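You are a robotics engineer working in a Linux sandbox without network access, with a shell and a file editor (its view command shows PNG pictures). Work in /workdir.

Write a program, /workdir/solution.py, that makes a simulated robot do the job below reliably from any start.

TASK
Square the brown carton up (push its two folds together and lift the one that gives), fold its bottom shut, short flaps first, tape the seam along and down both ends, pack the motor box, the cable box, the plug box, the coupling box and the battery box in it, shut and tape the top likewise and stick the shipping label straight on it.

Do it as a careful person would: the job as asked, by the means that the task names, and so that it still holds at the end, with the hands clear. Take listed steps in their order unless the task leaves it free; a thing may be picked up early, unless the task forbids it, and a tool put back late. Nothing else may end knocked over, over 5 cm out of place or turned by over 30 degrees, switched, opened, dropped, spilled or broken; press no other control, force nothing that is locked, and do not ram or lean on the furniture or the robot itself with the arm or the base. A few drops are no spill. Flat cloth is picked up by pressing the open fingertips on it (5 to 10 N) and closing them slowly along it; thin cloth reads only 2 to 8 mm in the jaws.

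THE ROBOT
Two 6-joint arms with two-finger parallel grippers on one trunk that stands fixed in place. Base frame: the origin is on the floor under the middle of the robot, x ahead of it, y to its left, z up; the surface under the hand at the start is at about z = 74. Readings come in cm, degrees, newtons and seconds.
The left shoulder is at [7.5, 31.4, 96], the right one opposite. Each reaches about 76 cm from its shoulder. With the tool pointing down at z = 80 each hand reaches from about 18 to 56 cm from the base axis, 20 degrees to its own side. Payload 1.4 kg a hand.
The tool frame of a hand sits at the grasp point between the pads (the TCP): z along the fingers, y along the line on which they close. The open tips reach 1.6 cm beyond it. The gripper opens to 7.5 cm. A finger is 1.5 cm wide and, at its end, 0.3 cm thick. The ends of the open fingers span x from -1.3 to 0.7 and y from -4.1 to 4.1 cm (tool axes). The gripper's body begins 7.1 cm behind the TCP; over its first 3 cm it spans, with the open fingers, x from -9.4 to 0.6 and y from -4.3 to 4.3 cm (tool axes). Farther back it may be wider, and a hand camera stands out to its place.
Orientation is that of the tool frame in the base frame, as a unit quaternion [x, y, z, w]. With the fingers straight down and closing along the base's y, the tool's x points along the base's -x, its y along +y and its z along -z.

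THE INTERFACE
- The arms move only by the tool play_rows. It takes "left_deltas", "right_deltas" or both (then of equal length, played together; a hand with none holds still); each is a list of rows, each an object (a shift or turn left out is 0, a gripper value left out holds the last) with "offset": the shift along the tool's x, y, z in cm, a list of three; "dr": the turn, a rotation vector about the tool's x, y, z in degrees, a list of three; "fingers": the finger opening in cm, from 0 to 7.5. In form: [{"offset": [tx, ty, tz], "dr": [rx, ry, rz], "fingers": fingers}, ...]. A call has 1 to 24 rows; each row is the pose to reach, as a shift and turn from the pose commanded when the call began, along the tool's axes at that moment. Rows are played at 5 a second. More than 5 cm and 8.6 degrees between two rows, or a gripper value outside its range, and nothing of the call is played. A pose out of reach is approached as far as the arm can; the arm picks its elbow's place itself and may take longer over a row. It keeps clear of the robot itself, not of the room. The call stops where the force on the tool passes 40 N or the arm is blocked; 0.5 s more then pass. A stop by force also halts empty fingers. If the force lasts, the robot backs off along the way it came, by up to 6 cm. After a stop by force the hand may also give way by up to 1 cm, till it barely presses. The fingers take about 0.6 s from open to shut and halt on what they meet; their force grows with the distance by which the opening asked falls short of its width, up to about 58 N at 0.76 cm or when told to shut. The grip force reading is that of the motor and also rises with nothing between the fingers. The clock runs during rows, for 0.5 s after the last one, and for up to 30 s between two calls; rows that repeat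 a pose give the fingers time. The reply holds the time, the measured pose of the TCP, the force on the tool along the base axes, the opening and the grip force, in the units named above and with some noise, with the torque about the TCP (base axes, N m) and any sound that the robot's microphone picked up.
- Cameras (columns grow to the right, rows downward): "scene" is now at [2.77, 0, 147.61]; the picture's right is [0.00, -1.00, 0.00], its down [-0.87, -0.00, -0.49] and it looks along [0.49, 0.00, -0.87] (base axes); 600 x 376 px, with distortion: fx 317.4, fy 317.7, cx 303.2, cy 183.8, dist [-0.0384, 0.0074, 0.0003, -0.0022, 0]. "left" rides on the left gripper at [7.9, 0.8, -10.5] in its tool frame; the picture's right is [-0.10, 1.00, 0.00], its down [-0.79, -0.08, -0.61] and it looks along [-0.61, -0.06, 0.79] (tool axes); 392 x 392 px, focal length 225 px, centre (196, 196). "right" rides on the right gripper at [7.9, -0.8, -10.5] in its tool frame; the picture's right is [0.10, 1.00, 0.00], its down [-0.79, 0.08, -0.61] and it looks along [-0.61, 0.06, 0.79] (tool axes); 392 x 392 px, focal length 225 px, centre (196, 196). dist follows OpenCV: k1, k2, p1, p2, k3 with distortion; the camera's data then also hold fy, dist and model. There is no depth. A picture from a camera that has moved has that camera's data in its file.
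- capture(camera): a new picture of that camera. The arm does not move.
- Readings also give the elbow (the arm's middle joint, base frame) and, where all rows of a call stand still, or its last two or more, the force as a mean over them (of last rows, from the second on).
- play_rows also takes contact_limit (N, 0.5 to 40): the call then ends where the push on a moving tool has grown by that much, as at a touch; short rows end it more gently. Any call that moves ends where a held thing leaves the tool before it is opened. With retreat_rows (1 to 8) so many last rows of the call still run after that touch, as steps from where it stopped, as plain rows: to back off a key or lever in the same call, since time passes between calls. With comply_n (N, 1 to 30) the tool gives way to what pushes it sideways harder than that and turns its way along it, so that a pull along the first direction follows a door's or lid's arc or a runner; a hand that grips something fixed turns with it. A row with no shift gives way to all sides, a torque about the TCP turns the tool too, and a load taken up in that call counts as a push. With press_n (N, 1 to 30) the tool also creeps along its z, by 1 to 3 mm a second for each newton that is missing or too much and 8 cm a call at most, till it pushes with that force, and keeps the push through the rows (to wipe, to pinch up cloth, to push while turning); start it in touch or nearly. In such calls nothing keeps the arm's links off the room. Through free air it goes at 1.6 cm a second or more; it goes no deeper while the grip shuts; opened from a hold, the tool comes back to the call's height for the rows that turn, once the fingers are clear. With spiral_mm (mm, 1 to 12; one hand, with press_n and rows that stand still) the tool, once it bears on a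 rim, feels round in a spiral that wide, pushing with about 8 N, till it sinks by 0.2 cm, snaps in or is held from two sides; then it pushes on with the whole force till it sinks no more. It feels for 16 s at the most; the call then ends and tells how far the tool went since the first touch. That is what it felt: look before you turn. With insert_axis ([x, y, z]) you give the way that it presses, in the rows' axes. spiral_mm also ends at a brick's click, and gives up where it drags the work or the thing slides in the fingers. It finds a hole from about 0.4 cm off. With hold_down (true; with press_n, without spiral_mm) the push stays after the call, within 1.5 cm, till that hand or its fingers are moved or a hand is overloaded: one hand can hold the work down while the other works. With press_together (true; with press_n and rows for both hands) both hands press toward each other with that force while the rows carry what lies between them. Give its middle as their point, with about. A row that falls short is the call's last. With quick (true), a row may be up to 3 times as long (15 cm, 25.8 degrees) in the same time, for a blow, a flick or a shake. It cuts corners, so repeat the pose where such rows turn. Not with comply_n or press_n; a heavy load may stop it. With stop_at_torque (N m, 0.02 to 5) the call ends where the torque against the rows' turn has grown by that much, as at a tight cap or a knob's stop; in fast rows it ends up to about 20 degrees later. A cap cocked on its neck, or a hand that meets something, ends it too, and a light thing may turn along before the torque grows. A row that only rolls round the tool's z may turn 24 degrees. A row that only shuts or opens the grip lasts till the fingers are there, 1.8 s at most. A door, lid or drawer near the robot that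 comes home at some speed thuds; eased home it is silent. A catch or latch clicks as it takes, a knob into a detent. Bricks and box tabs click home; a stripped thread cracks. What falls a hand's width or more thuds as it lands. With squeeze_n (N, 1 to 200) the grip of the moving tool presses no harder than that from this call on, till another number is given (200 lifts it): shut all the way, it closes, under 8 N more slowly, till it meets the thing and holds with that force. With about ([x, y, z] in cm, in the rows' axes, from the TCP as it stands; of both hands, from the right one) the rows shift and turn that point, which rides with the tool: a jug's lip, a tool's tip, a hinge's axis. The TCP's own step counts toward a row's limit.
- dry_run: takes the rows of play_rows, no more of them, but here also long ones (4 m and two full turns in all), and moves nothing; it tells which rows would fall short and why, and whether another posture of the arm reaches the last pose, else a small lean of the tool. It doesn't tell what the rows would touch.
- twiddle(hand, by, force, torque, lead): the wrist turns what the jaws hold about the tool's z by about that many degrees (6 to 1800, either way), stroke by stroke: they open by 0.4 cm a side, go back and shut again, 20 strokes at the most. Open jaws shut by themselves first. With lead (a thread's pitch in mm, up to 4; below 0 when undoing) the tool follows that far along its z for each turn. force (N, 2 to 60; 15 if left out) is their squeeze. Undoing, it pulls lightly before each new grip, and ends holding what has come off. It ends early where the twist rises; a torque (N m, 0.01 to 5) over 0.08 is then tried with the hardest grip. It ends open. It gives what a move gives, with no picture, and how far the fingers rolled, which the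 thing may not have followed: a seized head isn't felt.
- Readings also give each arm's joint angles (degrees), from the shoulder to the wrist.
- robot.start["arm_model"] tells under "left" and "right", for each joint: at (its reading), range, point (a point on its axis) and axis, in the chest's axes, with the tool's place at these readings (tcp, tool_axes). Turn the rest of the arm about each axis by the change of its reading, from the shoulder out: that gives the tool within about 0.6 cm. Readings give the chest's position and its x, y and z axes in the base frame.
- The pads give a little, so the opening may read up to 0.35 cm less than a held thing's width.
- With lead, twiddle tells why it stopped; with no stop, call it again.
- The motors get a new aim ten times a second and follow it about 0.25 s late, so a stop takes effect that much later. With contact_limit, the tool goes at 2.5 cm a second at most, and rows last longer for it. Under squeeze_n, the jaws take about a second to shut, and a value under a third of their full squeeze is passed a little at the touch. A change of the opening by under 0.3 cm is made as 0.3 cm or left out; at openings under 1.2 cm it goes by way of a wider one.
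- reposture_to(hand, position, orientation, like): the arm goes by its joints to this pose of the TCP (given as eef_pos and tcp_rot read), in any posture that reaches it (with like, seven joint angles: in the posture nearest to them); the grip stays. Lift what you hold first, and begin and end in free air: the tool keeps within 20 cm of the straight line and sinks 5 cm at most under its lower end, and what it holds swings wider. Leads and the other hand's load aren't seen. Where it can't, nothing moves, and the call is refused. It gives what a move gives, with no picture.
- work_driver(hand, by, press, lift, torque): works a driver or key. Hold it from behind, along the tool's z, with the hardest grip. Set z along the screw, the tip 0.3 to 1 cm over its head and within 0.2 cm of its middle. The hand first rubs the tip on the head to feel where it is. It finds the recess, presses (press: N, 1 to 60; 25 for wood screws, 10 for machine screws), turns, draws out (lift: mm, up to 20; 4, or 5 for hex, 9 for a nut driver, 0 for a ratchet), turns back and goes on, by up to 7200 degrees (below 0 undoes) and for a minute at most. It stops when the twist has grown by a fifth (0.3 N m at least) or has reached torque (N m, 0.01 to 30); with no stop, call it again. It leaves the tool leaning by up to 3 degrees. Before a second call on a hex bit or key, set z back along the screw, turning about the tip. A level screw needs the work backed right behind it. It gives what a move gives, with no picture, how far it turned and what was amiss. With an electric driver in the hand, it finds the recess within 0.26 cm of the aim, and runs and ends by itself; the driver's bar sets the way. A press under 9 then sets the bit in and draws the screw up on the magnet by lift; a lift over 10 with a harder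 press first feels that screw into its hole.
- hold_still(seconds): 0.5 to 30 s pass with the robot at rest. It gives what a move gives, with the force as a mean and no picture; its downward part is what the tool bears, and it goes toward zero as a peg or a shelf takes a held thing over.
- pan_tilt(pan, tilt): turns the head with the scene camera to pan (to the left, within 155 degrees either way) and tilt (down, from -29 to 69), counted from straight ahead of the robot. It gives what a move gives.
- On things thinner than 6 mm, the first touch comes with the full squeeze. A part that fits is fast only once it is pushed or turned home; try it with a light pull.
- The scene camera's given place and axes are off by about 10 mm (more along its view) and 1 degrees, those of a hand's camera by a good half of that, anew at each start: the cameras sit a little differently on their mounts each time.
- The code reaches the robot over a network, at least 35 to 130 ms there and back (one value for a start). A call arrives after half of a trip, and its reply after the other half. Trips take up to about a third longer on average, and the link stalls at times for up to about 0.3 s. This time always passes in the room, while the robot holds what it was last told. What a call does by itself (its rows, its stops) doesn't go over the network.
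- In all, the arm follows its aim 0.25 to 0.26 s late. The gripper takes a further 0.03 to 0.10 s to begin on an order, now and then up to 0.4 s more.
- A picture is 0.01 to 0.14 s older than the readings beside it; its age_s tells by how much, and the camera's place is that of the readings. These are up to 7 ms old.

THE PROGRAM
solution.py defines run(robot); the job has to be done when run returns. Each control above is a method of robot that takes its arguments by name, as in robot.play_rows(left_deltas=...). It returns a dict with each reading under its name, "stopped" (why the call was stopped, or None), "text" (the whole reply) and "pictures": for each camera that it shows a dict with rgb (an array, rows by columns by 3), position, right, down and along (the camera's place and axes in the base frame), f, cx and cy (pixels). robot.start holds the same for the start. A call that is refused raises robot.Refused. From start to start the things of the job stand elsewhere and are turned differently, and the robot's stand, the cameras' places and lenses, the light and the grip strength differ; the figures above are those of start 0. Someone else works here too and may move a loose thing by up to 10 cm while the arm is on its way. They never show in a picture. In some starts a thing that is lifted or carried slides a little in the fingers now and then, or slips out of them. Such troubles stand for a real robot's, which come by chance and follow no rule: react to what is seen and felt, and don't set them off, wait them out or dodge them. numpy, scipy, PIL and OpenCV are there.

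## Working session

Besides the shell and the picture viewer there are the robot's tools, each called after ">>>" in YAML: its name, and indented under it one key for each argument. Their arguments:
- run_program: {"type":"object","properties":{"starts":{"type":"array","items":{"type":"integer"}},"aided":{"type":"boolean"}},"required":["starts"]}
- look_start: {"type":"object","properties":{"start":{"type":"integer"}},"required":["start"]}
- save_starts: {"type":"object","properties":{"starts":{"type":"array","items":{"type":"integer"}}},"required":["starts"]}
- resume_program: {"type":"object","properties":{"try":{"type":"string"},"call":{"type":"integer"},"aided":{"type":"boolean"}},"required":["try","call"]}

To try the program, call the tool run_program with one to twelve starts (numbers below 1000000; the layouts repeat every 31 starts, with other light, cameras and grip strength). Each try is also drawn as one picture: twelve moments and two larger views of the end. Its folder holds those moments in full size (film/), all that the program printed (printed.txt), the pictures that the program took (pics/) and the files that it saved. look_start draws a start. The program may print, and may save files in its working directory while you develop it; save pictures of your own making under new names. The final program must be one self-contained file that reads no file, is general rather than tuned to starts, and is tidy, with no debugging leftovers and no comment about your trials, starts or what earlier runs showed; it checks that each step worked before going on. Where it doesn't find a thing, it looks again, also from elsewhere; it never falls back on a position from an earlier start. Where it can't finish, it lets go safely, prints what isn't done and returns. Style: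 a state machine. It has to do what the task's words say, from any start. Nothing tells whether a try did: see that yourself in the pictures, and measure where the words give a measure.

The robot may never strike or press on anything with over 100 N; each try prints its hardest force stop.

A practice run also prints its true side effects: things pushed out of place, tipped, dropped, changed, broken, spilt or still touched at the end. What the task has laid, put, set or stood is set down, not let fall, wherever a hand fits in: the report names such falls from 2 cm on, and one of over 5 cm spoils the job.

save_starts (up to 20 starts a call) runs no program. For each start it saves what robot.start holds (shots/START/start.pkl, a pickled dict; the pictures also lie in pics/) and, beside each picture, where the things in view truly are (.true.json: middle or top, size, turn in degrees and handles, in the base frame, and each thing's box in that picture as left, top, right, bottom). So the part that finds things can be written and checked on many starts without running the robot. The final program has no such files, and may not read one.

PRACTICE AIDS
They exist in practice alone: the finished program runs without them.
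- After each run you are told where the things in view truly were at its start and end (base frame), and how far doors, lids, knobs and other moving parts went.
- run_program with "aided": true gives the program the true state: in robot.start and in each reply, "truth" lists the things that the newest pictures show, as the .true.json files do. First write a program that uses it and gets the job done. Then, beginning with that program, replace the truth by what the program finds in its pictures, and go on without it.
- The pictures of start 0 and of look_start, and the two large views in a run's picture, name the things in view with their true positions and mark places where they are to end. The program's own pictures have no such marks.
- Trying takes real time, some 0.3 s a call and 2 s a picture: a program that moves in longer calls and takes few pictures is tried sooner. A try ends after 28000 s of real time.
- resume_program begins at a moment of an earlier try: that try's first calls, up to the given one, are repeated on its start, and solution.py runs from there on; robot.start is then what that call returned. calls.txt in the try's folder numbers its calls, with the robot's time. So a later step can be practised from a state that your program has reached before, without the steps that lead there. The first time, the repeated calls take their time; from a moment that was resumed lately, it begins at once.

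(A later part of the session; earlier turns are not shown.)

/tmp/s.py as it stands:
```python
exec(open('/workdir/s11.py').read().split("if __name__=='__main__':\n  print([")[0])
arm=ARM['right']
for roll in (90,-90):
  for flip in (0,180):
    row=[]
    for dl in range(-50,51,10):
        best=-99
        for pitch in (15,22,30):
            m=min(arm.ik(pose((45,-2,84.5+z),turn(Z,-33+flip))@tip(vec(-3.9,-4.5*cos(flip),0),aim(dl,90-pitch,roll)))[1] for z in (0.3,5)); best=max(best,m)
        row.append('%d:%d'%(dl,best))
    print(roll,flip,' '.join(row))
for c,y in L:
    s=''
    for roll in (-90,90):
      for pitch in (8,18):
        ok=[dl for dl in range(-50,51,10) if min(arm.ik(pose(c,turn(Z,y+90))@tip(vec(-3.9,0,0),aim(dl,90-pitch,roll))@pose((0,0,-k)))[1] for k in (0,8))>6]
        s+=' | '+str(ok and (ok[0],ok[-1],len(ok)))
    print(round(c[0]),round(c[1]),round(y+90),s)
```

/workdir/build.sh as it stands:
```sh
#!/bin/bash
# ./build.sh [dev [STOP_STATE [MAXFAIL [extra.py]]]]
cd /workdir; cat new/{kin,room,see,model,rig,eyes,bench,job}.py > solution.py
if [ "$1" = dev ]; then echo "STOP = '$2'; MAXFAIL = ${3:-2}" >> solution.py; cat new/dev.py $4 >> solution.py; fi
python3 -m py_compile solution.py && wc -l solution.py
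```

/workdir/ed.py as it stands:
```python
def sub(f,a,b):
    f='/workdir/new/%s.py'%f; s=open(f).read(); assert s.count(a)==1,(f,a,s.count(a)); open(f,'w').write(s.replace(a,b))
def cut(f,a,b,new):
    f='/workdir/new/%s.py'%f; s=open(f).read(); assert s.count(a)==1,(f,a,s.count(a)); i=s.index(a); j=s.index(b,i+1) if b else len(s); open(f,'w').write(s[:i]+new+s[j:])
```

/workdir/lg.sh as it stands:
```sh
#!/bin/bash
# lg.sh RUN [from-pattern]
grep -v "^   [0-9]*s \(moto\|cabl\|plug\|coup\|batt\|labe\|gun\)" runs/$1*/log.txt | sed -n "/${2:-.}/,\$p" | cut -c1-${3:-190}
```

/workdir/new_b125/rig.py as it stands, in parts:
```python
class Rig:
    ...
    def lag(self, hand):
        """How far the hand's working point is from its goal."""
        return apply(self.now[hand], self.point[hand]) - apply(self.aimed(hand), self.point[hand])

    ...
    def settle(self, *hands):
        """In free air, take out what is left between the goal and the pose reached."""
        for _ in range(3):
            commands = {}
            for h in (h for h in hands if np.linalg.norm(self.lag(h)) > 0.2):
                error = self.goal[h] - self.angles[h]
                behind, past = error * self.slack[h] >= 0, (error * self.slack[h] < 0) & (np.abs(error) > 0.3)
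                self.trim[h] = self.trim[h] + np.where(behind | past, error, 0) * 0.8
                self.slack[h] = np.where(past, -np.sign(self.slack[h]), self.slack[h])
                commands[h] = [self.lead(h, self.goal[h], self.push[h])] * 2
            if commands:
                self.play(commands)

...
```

```bash
cd /workdir && cat > e_.py <<'E'
from ed import *
sub('rig','''self.trim[h] = self.trim[h] + np.where(behind | past, error, 0) * 0.8''','''self.trim[h] = self.trim[h] + (0.8 * behind - 0.3 * past) * error''')
sub('rig','''np.linalg.norm(self.lag(h)) > 0.2):''','''np.linalg.norm(self.lag(h)) > 0.25):''')
E
python3 e_.py; ./build.sh dev pack 3
```

```text
2081 solution.py
```

>>> resume_program:
  try: "130_start41"
  call: 318
  aided: true

```text
start 41: the program ran to its end; ended at 728 s after 80 calls; force stops 0; side effects: none; picture: runs/131_start41/film.png
truly, at the start (base frame, cm): brown carton middle [43.5, 1.1, 74.2], turned -99.0 degrees; motor box middle [25.6, 27.8, 76.1], turned 68.0 degrees; brown carton inside top [39.1, 1.8, 82.8], turned -99.0 degrees; cable box middle [36.1, 22.6, 75.8], turned 99.0 degrees; plug box middle [57.3, 27.0, 75.6], turned -152.0 degrees; coupling box middle [44.8, 23.0, 76.0], turned -169.0 degrees; battery box middle [58.3, 17.6, 75.3], turned -46.0 degrees; shipping label middle [67.0, -37.1, 81.5], turned -120.0 degrees; brown carton back bottom flap middle [31.7, -14.2, 75.2], turned to 0.0 degrees (shut 90.0, open 0.0); brown carton front bottom flap middle [34.3, 2.6, 74.2], turned to 0.0 degrees (shut 90.0, open 0.0); brown carton left bottom flap middle [35.2, 6.0, 74.9], turned to 0.0 degrees (shut 90.0, open 0.0); brown carton back wall middle [41.0, -15.7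, 75.2], turned to 178.0 degrees (shut 90.0, open 0.0); brown carton left wall middle [44.1, 4.6, 74.9], turned to 2.0 degrees (shut 90.0, open 0.0); brown carton back top flap middle [50.2, -17.1, 75.2], turned to 0.0 degrees (shut 90.0, open 0.0); brown carton front top flap middle [52.8, -0.3, 74.2], turned to 0.0 degrees (shut 90.0, open 0.0); brown carton left top flap middle [53.0, 3.2, 74.9], turned to 0.0 degrees (shut 90.0, open 0.0)
truly, at the end (base frame, cm): brown carton middle [37.4, -6.4, 79.2], turned 147.0 degrees; motor box middle [25.6, 27.8, 76.1], turned 68.0 degrees; brown carton inside top [42.2, 0.9, 74.8], turned 147.0 degrees; cable box middle [40.4, 36.5, 75.8], turned -169.0 degrees; plug box middle [57.3, 27.0, 75.6], turned -152.0 degrees; coupling box middle [57.7, 39.9, 76.0], turned -80.0 degrees; battery box middle [55.4, 50.5, 75.3], turned -71.0 degrees; shipping label middle [67.0, -37.1, 81.5], turned -120.0 degrees; red tape gun middle [40.2, -48.4, 76.9], turned 34.0 degrees
truly, parts that move: brown carton back bottom flap turns from 90 (shut) to 0 (open) degrees: 0 at the start, 0 to 90.4 on the way, 90.2 at the end; brown carton front bottom flap turns from 90 (shut) to 0 (open) degrees: 0 at the start, 0 to 90.3 on the way, 90.2 at the end; brown carton left bottom flap turns from 90 (shut) to 0 (open) degrees: 0 at the start, 0 to 159.2 on the way, 90 at the end; brown carton back wall turns from 90 (shut) to 0 (open) degrees: 178 at the start, 45 to 178 on the way, 89.5 at the end; brown carton left wall turns from 90 (shut) to 0 (open) degrees: 2 at the start, 2 to 135 on the way, 90.5 at the end; brown carton back top flap turns from 90 (shut) to 0 (open) degrees: 0 at the start, 0 to 3.3 on the way, 0.9 at the end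; brown carton front top flap turns from 90 (shut) to 0 (open) degrees: 0 at the start, -1.1 to 0.3 on the way, 0.2 at the end; brown carton left top flap turns from 90 (shut) to 0 (open) degrees: 0 at the start, 0 to 0 on the way, 0 at the end
319/554 tape_bottom; 377/675 turn_upright; 398/728 pack;
```

>>> resume_program:
  try: "130_start42"
  call: 341
  aided: true

```text
start 42: the program ran to its end; ended at 789 s after 89 calls; force stops 0; side effects: none; picture: runs/132_start42/film.png
truly, at the start (base frame, cm): brown carton middle [49.0, 3.5, 74.2], turned -90.0 degrees; motor box middle [43.1, 30.8, 76.1], turned 78.0 degrees; brown carton inside top [44.5, 3.5, 82.8], turned -90.0 degrees; cable box middle [73.9, 13.3, 75.8], turned -131.0 degrees; plug box middle [59.4, 20.9, 75.6], turned -10.0 degrees; coupling box middle [56.0, 30.2, 76.0], turned -1.0 degrees; battery box middle [65.2, 37.6, 75.3], turned -89.0 degrees; shipping label middle [74.5, -38.0, 81.5], turned -90.0 degrees; brown carton back bottom flap middle [39.6, -13.5, 75.2], turned to 0.0 degrees (shut 90.0, open 0.0); brown carton front bottom flap middle [39.6, 3.5, 74.2], turned to 0.0 degrees (shut 90.0, open 0.0); brown carton left bottom flap middle [40.0, 7.0, 74.9], turned to 0.0 degrees (shut 90.0, open 0.0); brown carton back wall middle [49.0, -13.5, 75.2], turned to 178.0 degrees (shut 90.0, open 0.0); brown carton left wall middle [49.0, 7.0, 74.9], turned to 2.0 degrees (shut 90.0, open 0.0); brown carton back top flap middle [58.4, -13.5, 75.2], turned to 0.0 degrees (shut 90.0, open 0.0); brown carton front top flap middle [58.4, 3.5, 74.2], turned to 0.0 degrees (shut 90.0, open 0.0); brown carton left top flap middle [58.0, 7.0, 74.9], turned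 to 0.0 degrees (shut 90.0, open 0.0)
truly, at the end (base frame, cm): brown carton middle [36.5, -5.7, 79.2], turned 143.0 degrees; motor box middle [40.6, 43.7, 76.1], turned 22.0 degrees; brown carton inside top [41.7, 1.3, 74.8], turned 143.0 degrees; cable box middle [43.8, 55.2, 75.8], turned -174.0 degrees; plug box middle [56.6, 50.2, 75.6], turned 22.0 degrees; coupling box middle [56.0, 30.2, 76.0], turned -1.0 degrees; battery box middle [59.4, 39.0, 75.3], turned -79.0 degrees; shipping label middle [74.5, -38.0, 81.5], turned -90.0 degrees; red tape gun middle [46.7, -51.9, 76.9], turned 34.0 degrees; brown carton right top flap middle [32.0, 8.5, 88.2], turned to 0.0 degrees (shut 90.0, open 0.0)
truly, parts that move: brown carton back bottom flap turns from 90 (shut) to 0 (open) degrees: 0 at the start, -1.7 to 90.1 on the way, 90 at the end; brown carton front bottom flap turns from 90 (shut) to 0 (open) degrees: 0 at the start, -1.6 to 90.3 on the way, 90.2 at the end; brown carton left bottom flap turns from 90 (shut) to 0 (open) degrees: 0 at the start, 0 to 158.4 on the way, 89.9 at the end; brown carton back wall turns from 90 (shut) to 0 (open) degrees: 178 at the start, 45 to 178 on the way, 89.3 at the end; brown carton left wall turns from 90 (shut) to 0 (open) degrees: 2 at the start, 2 to 135 on the way, 90.7 at the end; brown carton back top flap turns from 90 (shut) to 0 (open) degrees: 0 at the start, -0.8 to 3.6 on the way, 0.3 at the end; brown carton front top flap turns from 90 (shut) to 0 (open) degrees: 0 at the start, -1.2 to 1.1 on the way, 0.6 at the end; brown carton left top flap turns from 90 (shut) to 0 (open) degrees: 0 at the start, 0 to 0 on the way, 0 at the end
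342/602 tape_bottom; 407/732 turn_upright; 430/789 pack;
```

```bash
cd /workdir && ./build.sh dev none 5
```

```text
2081 solution.py
```

>>> run_program:
  starts: [47,48,49,50,31,32,33,34]
  aided: true

```text
start 47: the program ran to its end; ended at 929 s after 512 calls; force stops 0; side effects: none; picture: runs/133_start47/film.png
truly, at the start (base frame, cm): motor box middle [31.0, 13.9, 76.1], turned -120.0 degrees; brown carton inside top [37.2, -7.0, 82.8], turned -87.0 degrees; cable box middle [55.3, 35.9, 75.8], turned -81.0 degrees; plug box middle [68.0, 14.2, 75.6], turned -25.0 degrees; coupling box middle [38.8, 26.5, 76.0], turned 49.0 degrees; battery box middle [71.6, 4.3, 75.3], turned 24.0 degrees; brown carton front bottom flap middle [32.3, -7.2, 74.2], turned to 0.0 degrees (shut 90.0, open 0.0); brown carton left bottom flap middle [32.5, -3.7, 74.9], turned to 0.0 degrees (shut 90.0, open 0.0); brown carton back bottom flap middle [33.1, -24.2, 75.2], turned to 0.0 degrees (shut 90.0, open 0.0); brown carton left wall middle [41.5, -3.3, 74.9], turned to 2.0 degrees (shut 90.0, open 0.0); brown carton back wall middle [42.4, -23.8, 75.2], turned to 178.0 degrees (shut 90.0, open 0.0); brown carton left top flap middle [50.5, -2.9, 74.9], turned to 0.0 degrees (shut 90.0, open 0.0); brown carton front top flap middle [51.0, -6.4, 74.2], turned to 0.0 degrees (shut 90.0, open 0.0); brown carton back top flap middle [51.8, -23.3, 75.2], turned to 0.0 degrees (shut 90.0, open 0.0); red tape gun middle [48.3, -42.4, 76.9], turned 14.0 degrees
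truly, at the end (base frame, cm): brown carton middle [37.8, -6.4, 79.2], turned 147.0 degrees; motor box middle [42.7, 6.3, 76.8], turned 146.0 degrees; brown carton inside top [42.6, 0.8, 74.8], turned 147.0 degrees; cable box middle [36.5, -0.2, 76.5], turned 146.0 degrees; plug box middle [47.4, 48.0, 75.6], turned -7.0 degrees; coupling box middle [35.9, 29.8, 76.0], turned 89.0 degrees; battery box middle [44.5, 33.1, 75.3], turned 63.0 degrees; shipping label middle [74.2, -45.5, 81.5], turned -98.0 degrees; red tape gun middle [49.2, -55.1, 76.9], turned 34.0 degrees
truly, parts that move: brown carton front bottom flap turns from 90 (shut) to 0 (open) degrees: 0 at the start, -1.5 to 90.3 on the way, 90.2 at the end; brown carton left bottom flap turns from 90 (shut) to 0 (open) degrees: 0 at the start, 0 to 157.7 on the way, 89.9 at the end; brown carton back bottom flap turns from 90 (shut) to 0 (open) degrees: 0 at the start, -1.7 to 90.3 on the way, 90.1 at the end; brown carton left wall turns from 90 (shut) to 0 (open) degrees: 2 at the start, 2 to 135 on the way, 90.1 at the end; brown carton back wall turns from 90 (shut) to 0 (open) degrees: 178 at the start, 45 to 178 on the way, 89.9 at the end; brown carton left top flap turns from 90 (shut) to 0 (open) degrees: 0 at the start, 0 to 0 on the way, 0 at the end; brown carton front top flap turns from 90 (shut) to 0 (open) degrees: 0 at the start, -0.4 to 0.9 on the way, 0.5 at the end; brown carton back top flap turns from 90 (shut) to 0 (open) degrees: 0 at the start, 0 to 2.1 on the way, 1.2 at the end
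1/2 calibrate; 58/108 survey; 62/112 stage_gun; 84/141 clear; 100/165 clear; Could not make room for the carton: the coupling is no longer where it was.
110/181 clear; 127/206 clear; 149/238 clear; 161/261 clear; 183/297 clear; 186/302 slide; 194/317 clear; 197/323 square; 215/361 turn_over; 234/401 bottom_short; 245/427 bottom_long; 279/507 tape_bottom; 341/631 turn_upright; 363/685 pack; 390/725 pack; 418/771 pack; Could not pack the boxes: the plug is not to be seen.
461/852 pack;    !! call 467 stopped: stopped in row 18 (left hand): the arm was blocked (forearm on something outside); the commanded pose is now the measured one
Could not pack the boxes: a move was cut short (stopped in row 18 (left hand): the arm was blocked (forearm on something outside); the commanded pose is now the measured one).
   !! call 472 stopped: stopped in row 5 (left hand): the arm was blocked; the commanded pose is now the measured one
479/876 pack;    !! call 492 stopped: stopped in row 4 (left hand): the arm was blocked (forearm on something outside); the commanded pose is now the measured one
Could not pack the boxes: a move was cut short (stopped in row 4 (left hand): the arm was blocked (forearm on something outside); the commanded pose is now the measured one).
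499/912 pack;    !! call 505 stopped: stopped in row 15 (left hand): the arm was blocked (forearm on something outside); the commanded pose is now the measured one
Could not pack the boxes: a move was cut short (stopped in row 15 (left hand): the arm was blocked (forearm on something outside); the commanded pose is now the measured one).
512/929 pack;

start 48: the program ran to its end; ended at 1101 s after 574 calls; force stops 0; side effects: none; picture: runs/133_start48/film.png
truly, at the start (base frame, cm): brown carton middle [39.0, 8.5, 74.2], turned -90.0 degrees; motor box middle [26.4, 36.3, 76.1], turned -177.0 degrees; brown carton inside top [34.5, 8.5, 82.8], turned -90.0 degrees; cable box middle [61.4, 12.4, 75.8], turned 146.0 degrees; plug box middle [38.8, 33.5, 75.6], turned -85.0 degrees; coupling box middle [60.5, 40.1, 76.0], turned -95.0 degrees; battery box middle [65.4, 28.4, 75.3], turned -27.0 degrees; shipping label middle [64.5, -33.0, 81.5], turned -90.0 degrees; brown carton back bottom flap middle [29.6, -8.5, 75.2], turned to 0.0 degrees (shut 90.0, open 0.0); brown carton front bottom flap middle [29.6, 8.5, 74.2], turned to 0.0 degrees (shut 90.0, open 0.0); brown carton left bottom flap middle [30.0, 12.0, 74.9], turned to 0.0 degrees (shut 90.0, open 0.0); brown carton back wall middle [39.0, -8.5, 75.2], turned to 178.0 degrees (shut 90.0, open 0.0); brown carton left wall middle [39.0, 12.0, 74.9], turned to 2.0 degrees (shut 90.0, open 0.0); brown carton left top flap middle [48.0, 12.0, 74.9], turned to 0.0 degrees (shut 90.0, open 0.0); brown carton back top flap middle [48.4, -8.5, 75.2], turned to 0.0 degrees (shut 90.0, open 0.0); brown carton front top flap middle [48.4, 8.5, 74.2], turned to 0.0 degrees (shut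 90.0, open 0.0)
truly, at the end (base frame, cm): brown carton middle [51.8, -5.3, 79.2], turned -159.0 degrees; shipping label middle [50.2, -0.8, 84.5], turned -69.0 degrees; red tape gun middle [40.5, -35.6, 76.9], turned 10.0 degrees
truly, parts that move: brown carton back bottom flap turns from 90 (shut) to 0 (open) degrees: 0 at the start, 0 to 90.3 on the way, 90 at the end; brown carton front bottom flap turns from 90 (shut) to 0 (open) degrees: 0 at the start, 0 to 90.4 on the way, 90 at the end; brown carton left bottom flap turns from 90 (shut) to 0 (open) degrees: 0 at the start, 0 to 157.4 on the way, 89.7 at the end; brown carton back wall turns from 90 (shut) to 0 (open) degrees: 178 at the start, 45 to 178 on the way, 89.8 at the end; brown carton left wall turns from 90 (shut) to 0 (open) degrees: 2 at the start, 2 to 135 on the way, 90.2 at the end; brown carton left top flap turns from 90 (shut) to 0 (open) degrees: 0 at the start, 0 to 120 on the way, 89.8 at the end; brown carton back top flap turns from 90 (shut) to 0 (open) degrees: 0 at the start, 0 to 90.3 on the way, 89.9 at the end; brown carton front top flap turns from 90 (shut) to 0 (open) degrees: 0 at the start, 0 to 90.3 on the way, 90.1 at the end
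1/2 calibrate; 57/100 survey; 61/103 stage_gun; 80/129 clear; 101/158 clear; 121/186 clear; 125/194 slide; 136/211 clear; 139/216 square; 152/248 turn_over; 168/285 bottom_short; 177/308 bottom_long; 211/387 tape_bottom; 266/502 turn_upright; 286/553 pack; 311/590 pack; 336/631 pack; 360/671 pack; 380/705 pack; 401/742 top_short; 414/772 top_long; 435/820 tape_top; 503/963 label; 542/1042 rub_label; 557/1077 return_gun; The carton is packed, taped and labelled.

start 49: the program ran to its end; ended at 1210 s after 662 calls; force stops 0; side effects: none; picture: runs/133_start49/film.png
truly, at the start (base frame, cm): brown carton middle [49.3, 11.1, 74.2], turned -78.0 degrees; motor box middle [53.1, 29.4, 76.1], turned -9.0 degrees; brown carton inside top [45.0, 10.2, 82.8], turned -78.0 degrees; cable box middle [37.4, 37.7, 75.8], turned -29.0 degrees; plug box middle [66.3, 28.6, 75.6], turned -153.0 degrees; coupling box middle [49.6, 47.4, 76.0], turned 116.0 degrees; battery box middle [72.5, 11.3, 75.3], turned -177.0 degrees; brown carton back bottom flap middle [43.7, -7.4, 75.2], turned to 0.0 degrees (shut 90.0, open 0.0); brown carton front bottom flap middle [40.2, 9.2, 74.2], turned to 0.0 degrees (shut 90.0, open 0.0); brown carton right bottom flap middle [44.8, -10.8, 74.5], turned to -0.0 degrees (shut 90.0, open 0.0); brown carton left bottom flap middle [39.8, 12.7, 74.9], turned to 0.0 degrees (shut 90.0, open 0.0); brown carton back wall middle [52.9, -5.5, 75.2], turned to 178.0 degrees (shut 90.0, open 0.0); brown carton left wall middle [48.6, 14.6, 74.9], turned to 2.0 degrees (shut 90.0, open 0.0); red tape gun middle [45.5, -30.7, 76.9], turned 31.0 degrees; brown carton back top flap middle [62.0, -3.6, 75.2], turned to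 0.0 degrees (shut 90.0, open 0.0); brown carton front top flap middle [58.5, 13.1, 74.2], turned to 0.0 degrees (shut 90.0, open 0.0)
truly, at the end (base frame, cm): brown carton middle [51.9, -5.2, 79.2], turned -160.0 degrees; shipping label middle [50.0, -1.0, 84.5], turned -72.0 degrees; red tape gun middle [45.5, -30.5, 76.9], turned 31.0 degrees
truly, parts that move: brown carton back bottom flap turns from 90 (shut) to 0 (open) degrees: 0 at the start, -1.6 to 90.3 on the way, 90 at the end; brown carton front bottom flap turns from 90 (shut) to 0 (open) degrees: 0 at the start, -1.5 to 90.3 on the way, 90 at the end; brown carton right bottom flap turns from 90 (shut) to 0 (open) degrees: -0 at the start, -0.1 to 152.5 on the way, 89.7 at the end; brown carton left bottom flap turns from 90 (shut) to 0 (open) degrees: 0 at the start, 0 to 155.6 on the way, 89.7 at the end; brown carton back wall turns from 90 (shut) to 0 (open) degrees: 178 at the start, 45 to 178 on the way, 89.4 at the end; brown carton left wall turns from 90 (shut) to 0 (open) degrees: 2 at the start, 2 to 135 on the way, 90.6 at the end; brown carton back top flap turns from 90 (shut) to 0 (open) degrees: 0 at the start, 0 to 90.3 on the way, 89.8 at the end; brown carton front top flap turns from 90 (shut) to 0 (open) degrees: 0 at the start, -0.1 to 90.3 on the way, 90.1 at the end
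1/1 calibrate; 56/96 survey; 60/100 stage_gun; 80/128 clear; 101/155 clear; 122/182 clear; 136/204 clear; 160/240 clear; 163/245 slide; 171/262 clear; 174/267 square; 186/298 turn_over; 205/337 bottom_short; 215/361 bottom_long; 250/440 tape_bottom; 307/556 turn_upright; 328/609 pack; 348/641 pack; 377/685 pack; 405/726 pack; 432/767 pack; 463/813 top_short; 475/840 top_long; 498/890 tape_top; 566/1032 label; 627/1148 rub_label; 644/1185 return_gun; The carton is packed, taped and labelled.

start 50: the program ran to its end; ended at 1163 s after 605 calls; force stops 0; side effects: none; picture: runs/133_start50/film.png
truly, at the start (base frame, cm): brown carton middle [44.2, 6.2, 74.2], turned -90.0 degrees; motor box middle [31.7, 36.4, 76.1], turned 72.0 degrees; brown carton inside top [39.7, 6.2, 82.8], turned -90.0 degrees; cable box middle [50.4, 37.9, 75.8], turned 0.0 degrees; plug box middle [66.1, 8.4, 75.6], turned -172.0 degrees; coupling box middle [56.5, 24.6, 76.0], turned -72.0 degrees; battery box middle [64.4, 30.5, 75.3], turned -82.0 degrees; shipping label middle [72.1, -34.5, 81.5], turned -55.0 degrees; brown carton back bottom flap middle [34.7, -10.7, 75.2], turned to 0.0 degrees (shut 90.0, open 0.0); brown carton front bottom flap middle [34.8, 6.2, 74.2], turned to 0.0 degrees (shut 90.0, open 0.0); brown carton left bottom flap middle [35.2, 9.8, 74.9], turned to 0.0 degrees (shut 90.0, open 0.0); brown carton back wall middle [44.1, -10.8, 75.2], turned to 178.0 degrees (shut 90.0, open 0.0); brown carton left wall middle [44.2, 9.7, 74.9], turned to 2.0 degrees (shut 90.0, open 0.0); brown carton back top flap middle [53.5, -10.8, 75.2], turned to 0.0 degrees (shut 90.0, open 0.0); brown carton left top flap middle [53.2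, 9.7, 74.9], turned to 0.0 degrees (shut 90.0, open 0.0); brown carton front top flap middle [53.6, 6.1, 74.2], turned to 0.0 degrees (shut 90.0, open 0.0)
truly, at the end (base frame, cm): brown carton middle [51.7, -5.3, 79.2], turned -159.0 degrees; shipping label middle [50.5, -0.8, 84.5], turned -68.0 degrees; red tape gun middle [45.2, -40.5, 76.9], turned -3.0 degrees
truly, parts that move: brown carton back bottom flap turns from 90 (shut) to 0 (open) degrees: 0 at the start, -1.7 to 90.4 on the way, 90 at the end; brown carton front bottom flap turns from 90 (shut) to 0 (open) degrees: 0 at the start, -1.6 to 90.4 on the way, 90 at the end; brown carton left bottom flap turns from 90 (shut) to 0 (open) degrees: 0 at the start, 0 to 158.1 on the way, 89.7 at the end; brown carton back wall turns from 90 (shut) to 0 (open) degrees: 178 at the start, 45 to 178 on the way, 90.3 at the end; brown carton left wall turns from 90 (shut) to 0 (open) degrees: 2 at the start, 2 to 135 on the way, 89.7 at the end; brown carton back top flap turns from 90 (shut) to 0 (open) degrees: 0 at the start, 0 to 90.3 on the way, 90 at the end; brown carton left top flap turns from 90 (shut) to 0 (open) degrees: 0 at the start, 0 to 122.2 on the way, 89.9 at the end; brown carton front top flap turns from 90 (shut) to 0 (open) degrees: 0 at the start, 0 to 90.3 on the way, 90.1 at the end
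1/2 calibrate; 58/108 survey; 62/112 stage_gun; 82/140 clear; 104/169 clear; 122/199 clear; 125/203 slide; 133/217 clear; 136/223 square; 150/257 turn_over; 168/297 bottom_short; 179/323 bottom_long; 219/410 tape_bottom; 274/527 turn_upright; 296/582 pack; Could not pack the boxes: the fingers have missed the motor.
311/599 pack; 332/634 pack; 361/680 pack; 384/718 pack; 408/758 pack; 434/800 top_short; 447/830 top_long; 469/879 tape_top; 535/1020 label; 572/1102 rub_label; 588/1138 return_gun; The carton is packed, taped and labelled.

start 31: the program ran to its end; ended at 1269 s after 705 calls; force stops 0; side effects: none; picture: runs/133_start31/film.png
truly, at the start (base frame, cm): brown carton middle [35.4, 5.1, 74.2], turned -76.0 degrees; motor box middle [27.3, 29.6, 76.1], turned 139.0 degrees; brown carton inside top [31.1, 4.0, 82.8], turned -76.0 degrees; cable box middle [40.1, 25.1, 75.8], turned -92.0 degrees; plug box middle [61.6, 6.8, 75.6], turned 144.0 degrees; coupling box middle [52.8, 30.6, 76.0], turned -119.0 degrees; battery box middle [55.6, 18.6, 75.3], turned 78.0 degrees; brown carton back bottom flap middle [30.5, -13.7, 75.2], turned to 0.0 degrees (shut 90.0, open 0.0); brown carton back wall middle [39.6, -11.4, 75.2], turned to 178.0 degrees (shut 90.0, open 0.0); brown carton left wall middle [34.5, 8.5, 74.9], turned to 2.0 degrees (shut 90.0, open 0.0); brown carton left top flap middle [43.3, 10.7, 74.9], turned to 0.0 degrees (shut 90.0, open 0.0); brown carton front bottom flap middle [26.3, 2.8, 74.2], turned to 0.0 degrees (shut 90.0, open 0.0); brown carton left bottom flap middle [25.8, 6.3, 74.9], turned to 0.0 degrees (shut 90.0, open 0.0); brown carton front top flap middle [44.5, 7.4, 74.2], turned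 to 0.0 degrees (shut 90.0, open 0.0); brown carton back top flap middle [48.7, -9.0, 75.2], turned to 0.0 degrees (shut 90.0, open 0.0); red tape gun middle [50.1, -42.4, 76.9], turned 32.0 degrees
truly, at the end (base frame, cm): brown carton middle [52.4, -5.1, 79.2], turned -157.0 degrees; shipping label middle [49.5, -0.8, 84.5], turned -68.0 degrees; red tape gun middle [49.8, -42.3, 76.9], turned 31.0 degrees
truly, parts that move: brown carton back bottom flap turns from 90 (shut) to 0 (open) degrees: 0 at the start, -2.2 to 90.3 on the way, 90 at the end; brown carton back wall turns from 90 (shut) to 0 (open) degrees: 178 at the start, 45 to 178 on the way, 92.2 at the end; brown carton left wall turns from 90 (shut) to 0 (open) degrees: 2 at the start, 2 to 135 on the way, 87.8 at the end; brown carton left top flap turns from 90 (shut) to 0 (open) degrees: 0 at the start, -0.1 to 123.4 on the way, 89.9 at the end; brown carton front bottom flap turns from 90 (shut) to 0 (open) degrees: 0 at the start, -1.6 to 90.3 on the way, 90 at the end; brown carton left bottom flap turns from 90 (shut) to 0 (open) degrees: 0 at the start, 0 to 158.9 on the way, 89.7 at the end; brown carton front top flap turns from 90 (shut) to 0 (open) degrees: 0 at the start, 0 to 90.3 on the way, 90.1 at the end; brown carton back top flap turns from 90 (shut) to 0 (open) degrees: 0 at the start, 0 to 90.3 on the way, 90.1 at the end
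1/2 calibrate; 57/99 survey; 61/102 stage_gun; 83/131 clear; 99/156 clear; Could not make room for the carton: the cable is no longer where it was.
111/171 clear; 133/201 clear; 156/231 clear; 174/258 clear; 195/289 clear; 198/294 slide; 208/311 clear; 211/316 square; 228/354 turn_over; 244/391 bottom_short; 271/443 bottom_long; 308/525 tape_bottom; 367/644 turn_upright; 389/698 pack; 410/731 pack; 436/771 pack; 463/813 pack; 488/852 pack; 516/895 top_short; 529/926 top_long; 554/977 tape_top; 627/1122 label; 669/1206 rub_label; 686/1243 return_gun; The carton is packed, taped and labelled.

start 32: the program ran to its end; ended at 412 s after 241 calls; force stops 0; side effects: none; picture: runs/133_start32/film.png
truly, at the start (base frame, cm): brown carton middle [32.0, 8.1, 74.2], turned -65.0 degrees; motor box middle [36.8, 47.3, 76.1], turned 42.0 degrees; brown carton inside top [28.0, 6.2, 82.8], turned -65.0 degrees; cable box middle [59.9, 19.9, 75.8], turned 18.0 degrees; plug box middle [49.3, 43.7, 75.6], turned 51.0 degrees; coupling box middle [38.1, 34.2, 76.0], turned -124.0 degrees; battery box middle [47.3, 25.8, 75.3], turned -122.0 degrees; shipping label middle [64.1, -33.0, 81.5], turned -90.0 degrees; brown carton front bottom flap middle [23.5, 4.1, 74.2], turned to 0.0 degrees (shut 90.0, open 0.0); brown carton left bottom flap middle [22.4, 7.5, 74.9], turned to 0.0 degrees (shut 90.0, open 0.0); brown carton back bottom flap middle [30.7, -11.3, 75.2], turned to 0.0 degrees (shut 90.0, open 0.0); brown carton left wall middle [30.5, 11.3, 74.9], turned to 2.0 degrees (shut 90.0, open 0.0); brown carton back wall middle [39.2, -7.3, 75.2], turned to 178.0 degrees (shut 90.0, open 0.0); brown carton left top flap middle [38.7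, 15.1, 74.9], turned to 0.0 degrees (shut 90.0, open 0.0); brown carton front top flap middle [40.5, 12.1, 74.2], turned to 0.0 degrees (shut 90.0, open 0.0); brown carton back top flap middle [47.7, -3.3, 75.2], turned to 0.0 degrees (shut 90.0, open 0.0)
truly, at the end (base frame, cm): brown carton middle [43.0, -4.8, 87.6], turned -20.0 degrees; motor box middle [36.8, 47.3, 76.1], turned 42.0 degrees; brown carton inside top [45.9, 3.4, 92.1], turned -20.0 degrees; cable box middle [27.6, 55.9, 75.8], turned 82.0 degrees; plug box middle [49.3, 43.7, 75.6], turned 51.0 degrees; coupling box middle [38.1, 34.2, 76.0], turned -124.0 degrees; battery box middle [55.1, 33.3, 75.3], turned -86.0 degrees; shipping label middle [64.1, -33.0, 81.5], turned -90.0 degrees; red tape gun middle [46.5, -55.1, 76.9], turned 35.0 degrees
truly, parts that move: brown carton front bottom flap turns from 90 (shut) to 0 (open) degrees: 0 at the start, 0 to 0.4 on the way, 0.4 at the end; brown carton left bottom flap turns from 90 (shut) to 0 (open) degrees: 0 at the start, 0 to 1.5 on the way, 1.2 at the end; brown carton back bottom flap turns from 90 (shut) to 0 (open) degrees: 0 at the start, 0 to 0.1 on the way, 0.1 at the end; brown carton left wall turns from 90 (shut) to 0 (open) degrees: 2 at the start, 2 to 135 on the way, 62.1 at the end; brown carton back wall turns from 90 (shut) to 0 (open) degrees: 178 at the start, 45 to 178 on the way, 117.9 at the end; brown carton left top flap turns from 90 (shut) to 0 (open) degrees: 0 at the start, 0 to 0.3 on the way, 0.3 at the end; brown carton front top flap turns from 90 (shut) to 0 (open) degrees: 0 at the start, 0 to 0.1 on the way, 0 at the end; brown carton back top flap turns from 90 (shut) to 0 (open) degrees: 0 at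 the start, 0 to 1.4 on the way, 1.2 at the end
1/2 calibrate; 57/104 survey; 61/107 stage_gun; 79/135 clear; 96/157 clear; Could not make room for the carton: the fingers have missed the cable.
113/185 clear; 133/214 clear; 136/218 slide; 145/237 clear; 148/242 square; 165/278 turn_over; 188/324 bottom_short; Could not fold the bottom's short flaps: the carton is no longer where it was.
204/351 bottom_short; Could not fold the bottom's short flaps: the carton is no longer where it was.
217/374 bottom_short; Could not fold the bottom's short flaps: the hands cannot get at the carton's sides.
234/405 bottom_short; Could not fold the bottom's short flaps: the hands cannot get at the carton's sides.
241/412 bottom_short;

start 33: the program ran to its end; ended at 1281 s after 658 calls; force stops 0; side effects: none; picture: runs/133_start33/film.png
truly, at the start (base frame, cm): brown carton middle [39.1, -0.8, 74.2], turned -94.0 degrees; motor box middle [37.0, 40.0, 76.1], turned 100.0 degrees; brown carton inside top [34.6, -0.5, 82.8], turned -94.0 degrees; cable box middle [37.5, 25.2, 75.8], turned 104.0 degrees; plug box middle [65.6, 19.0, 75.6], turned -58.0 degrees; coupling box middle [60.8, 7.0, 76.0], turned -154.0 degrees; battery box middle [61.8, 29.9, 75.3], turned 89.0 degrees; shipping label middle [64.5, -38.0, 81.5], turned -90.0 degrees; brown carton front bottom flap middle [29.7, -0.1, 74.2], turned to 0.0 degrees (shut 90.0, open 0.0); brown carton left bottom flap middle [30.4, 3.3, 74.9], turned to 0.0 degrees (shut 90.0, open 0.0); brown carton back bottom flap middle [28.6, -17.1, 75.2], turned to 0.0 degrees (shut 90.0, open 0.0); brown carton left wall middle [39.3, 2.7, 74.9], turned to 2.0 degrees (shut 90.0, open 0.0); brown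 carton back wall middle [38.0, -17.7, 75.2], turned to 178.0 degrees (shut 90.0, open 0.0); brown carton front top flap middle [48.5, -1.4, 74.2], turned to 0.0 degrees (shut 90.0, open 0.0); brown carton left top flap middle [48.3, 2.1, 74.9], turned to 0.0 degrees (shut 90.0, open 0.0); brown carton back top flap middle [47.3, -18.3, 75.2], turned to 0.0 degrees (shut 90.0, open 0.0)
truly, at the end (base frame, cm): brown carton middle [52.4, -5.3, 79.2], turned -158.0 degrees; shipping label middle [49.8, -1.0, 84.5], turned -69.0 degrees; red tape gun middle [40.8, -40.4, 76.9], turned 10.0 degrees
truly, parts that move: brown carton front bottom flap turns from 90 (shut) to 0 (open) degrees: 0 at the start, -1.5 to 90.3 on the way, 90 at the end; brown carton left bottom flap turns from 90 (shut) to 0 (open) degrees: 0 at the start, 0 to 157.5 on the way, 89.7 at the end; brown carton back bottom flap turns from 90 (shut) to 0 (open) degrees: 0 at the start, -1.6 to 90 on the way, 90 at the end; brown carton left wall turns from 90 (shut) to 0 (open) degrees: 2 at the start, 2 to 135 on the way, 87.7 at the end; brown carton back wall turns from 90 (shut) to 0 (open) degrees: 178 at the start, 45 to 178 on the way, 92.3 at the end; brown carton front top flap turns from 90 (shut) to 0 (open) degrees: 0 at the start, 0 to 90.3 on the way, 90.1 at the end; brown carton left top flap turns from 90 (shut) to 0 (open) degrees: 0 at the start, 0 to 124.3 on the way, 89.9 at the end; brown carton back top flap turns from 90 (shut) to 0 (open) degrees: 0 at the start, -1.1 to 90.3 on the way, 90.1 at the end
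1/2 calibrate; 58/110 survey; 62/114 stage_gun; 81/142 clear; 97/166 clear; Could not make room for the carton: the fingers have missed the battery.
112/189 clear; 128/216 clear; 145/245 clear; 168/277 clear; 171/283 slide; 181/300 clear; 184/306 square; 196/339 turn_over; 216/381 bottom_short; 227/408 bottom_long; 265/493 tape_bottom; 332/640 turn_upright; 352/694 pack; 374/731 pack; 396/769 pack; 426/816 pack; 450/858 pack; 477/901 top_short; 489/930 top_long; 513/980 tape_top; 585/1132 label; 627/1221 rub_label; 642/1257 return_gun; The carton is packed, taped and labelled.

start 34: the program ran to its end; ended at 1292 s after 709 calls; force stops 0; side effects: none; picture: runs/133_start34/film.png
truly, at the start (base frame, cm): brown carton middle [42.8, 0.9, 74.2], turned -64.0 degrees; motor box middle [40.8, 30.3, 76.1], turned -101.0 degrees; brown carton inside top [38.8, -1.0, 82.8], turned -64.0 degrees; cable box middle [62.9, 32.6, 75.8], turned -74.0 degrees; plug box middle [30.2, 24.2, 75.6], turned -97.0 degrees; coupling box middle [72.7, -1.3, 76.0], turned 117.0 degrees; battery box middle [64.2, 14.8, 75.3], turned -124.0 degrees; brown carton front bottom flap middle [34.3, -3.2, 74.2], turned to 0.0 degrees (shut 90.0, open 0.0); brown carton back bottom flap middle [41.8, -18.5, 75.2], turned to 0.0 degrees (shut 90.0, open 0.0); brown carton left bottom flap middle [33.2, 0.1, 74.9], turned to 0.0 degrees (shut 90.0, open 0.0); brown carton back wall middle [50.2, -14.4, 75.2], turned to 178.0 degrees (shut 90.0, open 0.0); brown carton left wall middle [41.2, 4.1, 74.9], turned to 2.0 degrees (shut 90.0, open 0.0); brown carton front top flap middle [51.2, 5.0, 74.2], turned to 0.0 degrees (shut 90.0, open 0.0); brown carton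 left top flap middle [49.3, 8.0, 74.9], turned to 0.0 degrees (shut 90.0, open 0.0); brown carton back top flap middle [58.7, -10.2, 75.2], turned to 0.0 degrees (shut 90.0, open 0.0); red tape gun middle [45.5, -42.9, 76.9], turned 5.0 degrees
truly, at the end (base frame, cm): brown carton middle [52.2, -5.2, 79.2], turned -158.0 degrees; shipping label middle [50.2, -0.7, 84.5], turned -68.0 degrees; red tape gun middle [45.6, -43.2, 76.9], turned 5.0 degrees
truly, parts that move: brown carton front bottom flap turns from 90 (shut) to 0 (open) degrees: 0 at the start, -0.1 to 90.3 on the way, 90 at the end; brown carton back bottom flap turns from 90 (shut) to 0 (open) degrees: 0 at the start, 0 to 90.4 on the way, 90 at the end; brown carton left bottom flap turns from 90 (shut) to 0 (open) degrees: 0 at the start, 0 to 159.2 on the way, 89.7 at the end; brown carton back wall turns from 90 (shut) to 0 (open) degrees: 178 at the start, 45 to 178 on the way, 90 at the end; brown carton left wall turns from 90 (shut) to 0 (open) degrees: 2 at the start, 2 to 135 on the way, 90 at the end; brown carton front top flap turns from 90 (shut) to 0 (open) degrees: 0 at the start, 0 to 90.3 on the way, 90.1 at the end; brown carton left top flap turns from 90 (shut) to 0 (open) degrees: 0 at the start, -0.3 to 122.5 on the way, 89.9 at the end; brown carton back top flap turns from 90 (shut) to 0 (open) degrees: 0 at the start, 0 to 90.3 on the way, 90.1 at the end
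1/2 calibrate; 56/97 survey; 60/100 stage_gun; 79/126 clear; 98/150 clear; 120/182 clear; 130/197 clear; 144/222 clear; Could not make room for the carton: the left hand cannot reach [62.  4. 76.].
160/249 clear; Could not make room for the carton: the left hand cannot reach [61.  3. 76.].
172/268 clear; 184/284 clear; 208/320 clear; 211/325 slide; 218/341 clear; 221/346 square; Could not square the carton up: its folds do not give.
239/379 square; 255/414 turn_over; 272/451 bottom_short; 296/500 bottom_long; 322/558 tape_bottom; 384/680 turn_upright; 406/732 pack; 432/770 pack; 460/814 pack; 484/857 pack; 504/891 pack; 523/924 top_short; 536/953 top_long; 558/1000 tape_top; 632/1147 label; 677/1234 rub_label; 691/1268 return_gun; The carton is packed, taped and labelled.
```

```bash
cd /workdir; ./lg.sh 133_start47 "390 t" 220 | head -60; echo; ./lg.sh 133_start32 "148 t" 200 | head -50
```

```text
[390 t=725] pack cpu48
   392s carton [ 42   1 -33  90   0  -1   1   1]  q0.88
   397H cabl(55 36 99)e(-0.3 -0.1 -0.7 -0) q0.99
   408 held cable [ 0.3 -0.2 -0.4] [-0.3  0.1 -0.1] q0.71
[418 t=771] pack cpu50
   420s carton [ 42   1 -33  90   0  -1   1   0]  q0.88
   421s carton [ 42   1 -33  90   0  -1   1   0]  q0.88
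   424H plug UNSEEN q0.40
Could not pack the boxes: the plug is not to be seen.
[461 t=852] pack cpu60
   462s carton [ 42   1 -33  90   0  -1   1   0]  q0.88
   463s carton [ 42   1 -33  90   0  -1   1   0]  q0.88
   466H plug UNSEEN q0.40
   !! call 467 stopped: stopped in row 18 (left hand): the arm was blocked (forearm on something outside); the commanded pose is now the measured one
Could not pack the boxes: a move was cut short (stopped in row 18 (left hand): the arm was blocked (forearm on something outside); the commanded pose is now the measured one).
   !! call 472 stopped: stopped in row 5 (left hand): the arm was blocked; the commanded pose is now the measured one
[479 t=876] pack cpu63
   480s carton [ 42   1 -33  90   0  -1   1   0]  q0.88
   481s carton [ 42   1 -33  90   0  -1   1   0]  q0.88
   484H plug UNSEEN q0.50
   !! call 492 stopped: stopped in row 4 (left hand): the arm was blocked (forearm on something outside); the commanded pose is now the measured one
Could not pack the boxes: a move was cut short (stopped in row 4 (left hand): the arm was blocked (forearm on something outside); the commanded pose is now the measured one).
[499 t=912] pack cpu67
   500s carton [ 42   1 -33  90   0  -1   1   0]  q0.88
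   501s carton [ 42   1 -33  90   0  -1   1   0]  q0.88
   504H plug UNSEEN q0.45
   !! call 505 stopped: stopped in row 15 (left hand): the arm was blocked (forearm on something outside); the commanded pose is now the measured one
Could not pack the boxes: a move was cut short (stopped in row 15 (left hand): the arm was blocked (forearm on something outside); the commanded pose is now the measured one).
[512 t=929] pack cpu70

[148 t=242] square cpu16
   149s carton [41  1  4  1] e[-0.5  0.3 -0.4] 0 tilt1 th2  q0.98
   164s carton [40  4  4 86] e[-0.6  0.2  0. ] -0 tilt0 th90  q0.78
[165 t=278] turn_over cpu18
   166s carton [40  5  4 86] e[-0.6  0.3  0. ] -0 tilt0 th90  q0.78
   184s carton UNSEEN q0.35
   187H carton [ 42   3 -49  98   1   0  14  -4] e[-1.2  2.7 -0.1] 2 tilt0 th57  q0.49
[188 t=324] bottom_short cpu21
   190s carton UNSEEN q0.39
   193H carton [ 42   2 -21  97   1   0  14  -4] e[-0.8  1.8 -0.1] 30 tilt0 th57  q0.48
   198s carton UNSEEN q0.28
Could not fold the bottom's short flaps: the carton is no longer where it was.
[204 t=351] bottom_short cpu24
   205s carton UNSEEN q0.35
   208H carton [ 40  -1 -65 109   1   0   0 -16] e[-2.6 -1.3 -0.1] -14 tilt0 th57  q0.46
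   211s carton [ 42   0 -51 122   0   0   2   2] e[-0.7  0.3 -0.1] 0 tilt0 th57  q0.71
Could not fold the bottom's short flaps: the carton is no longer where it was.
[217 t=374] bottom_short cpu26
   218s carton [ 42   0 -50 122   1   1   1   1] e[-0.6  0.3 -0.1] 1 tilt0 th57  q0.71
   229s carton [ 49   1 -20 116   1   3   2   0]  q0.91
Could not fold the bottom's short flaps: the hands cannot get at the carton's sides.
[234 t=405] bottom_short cpu29
   235s carton [ 48   1 -20 118   1   2   1   2]  q0.94
Could not fold the bottom's short flaps: the hands cannot get at the carton's sides.
[241 t=412] bottom_short cpu30
```

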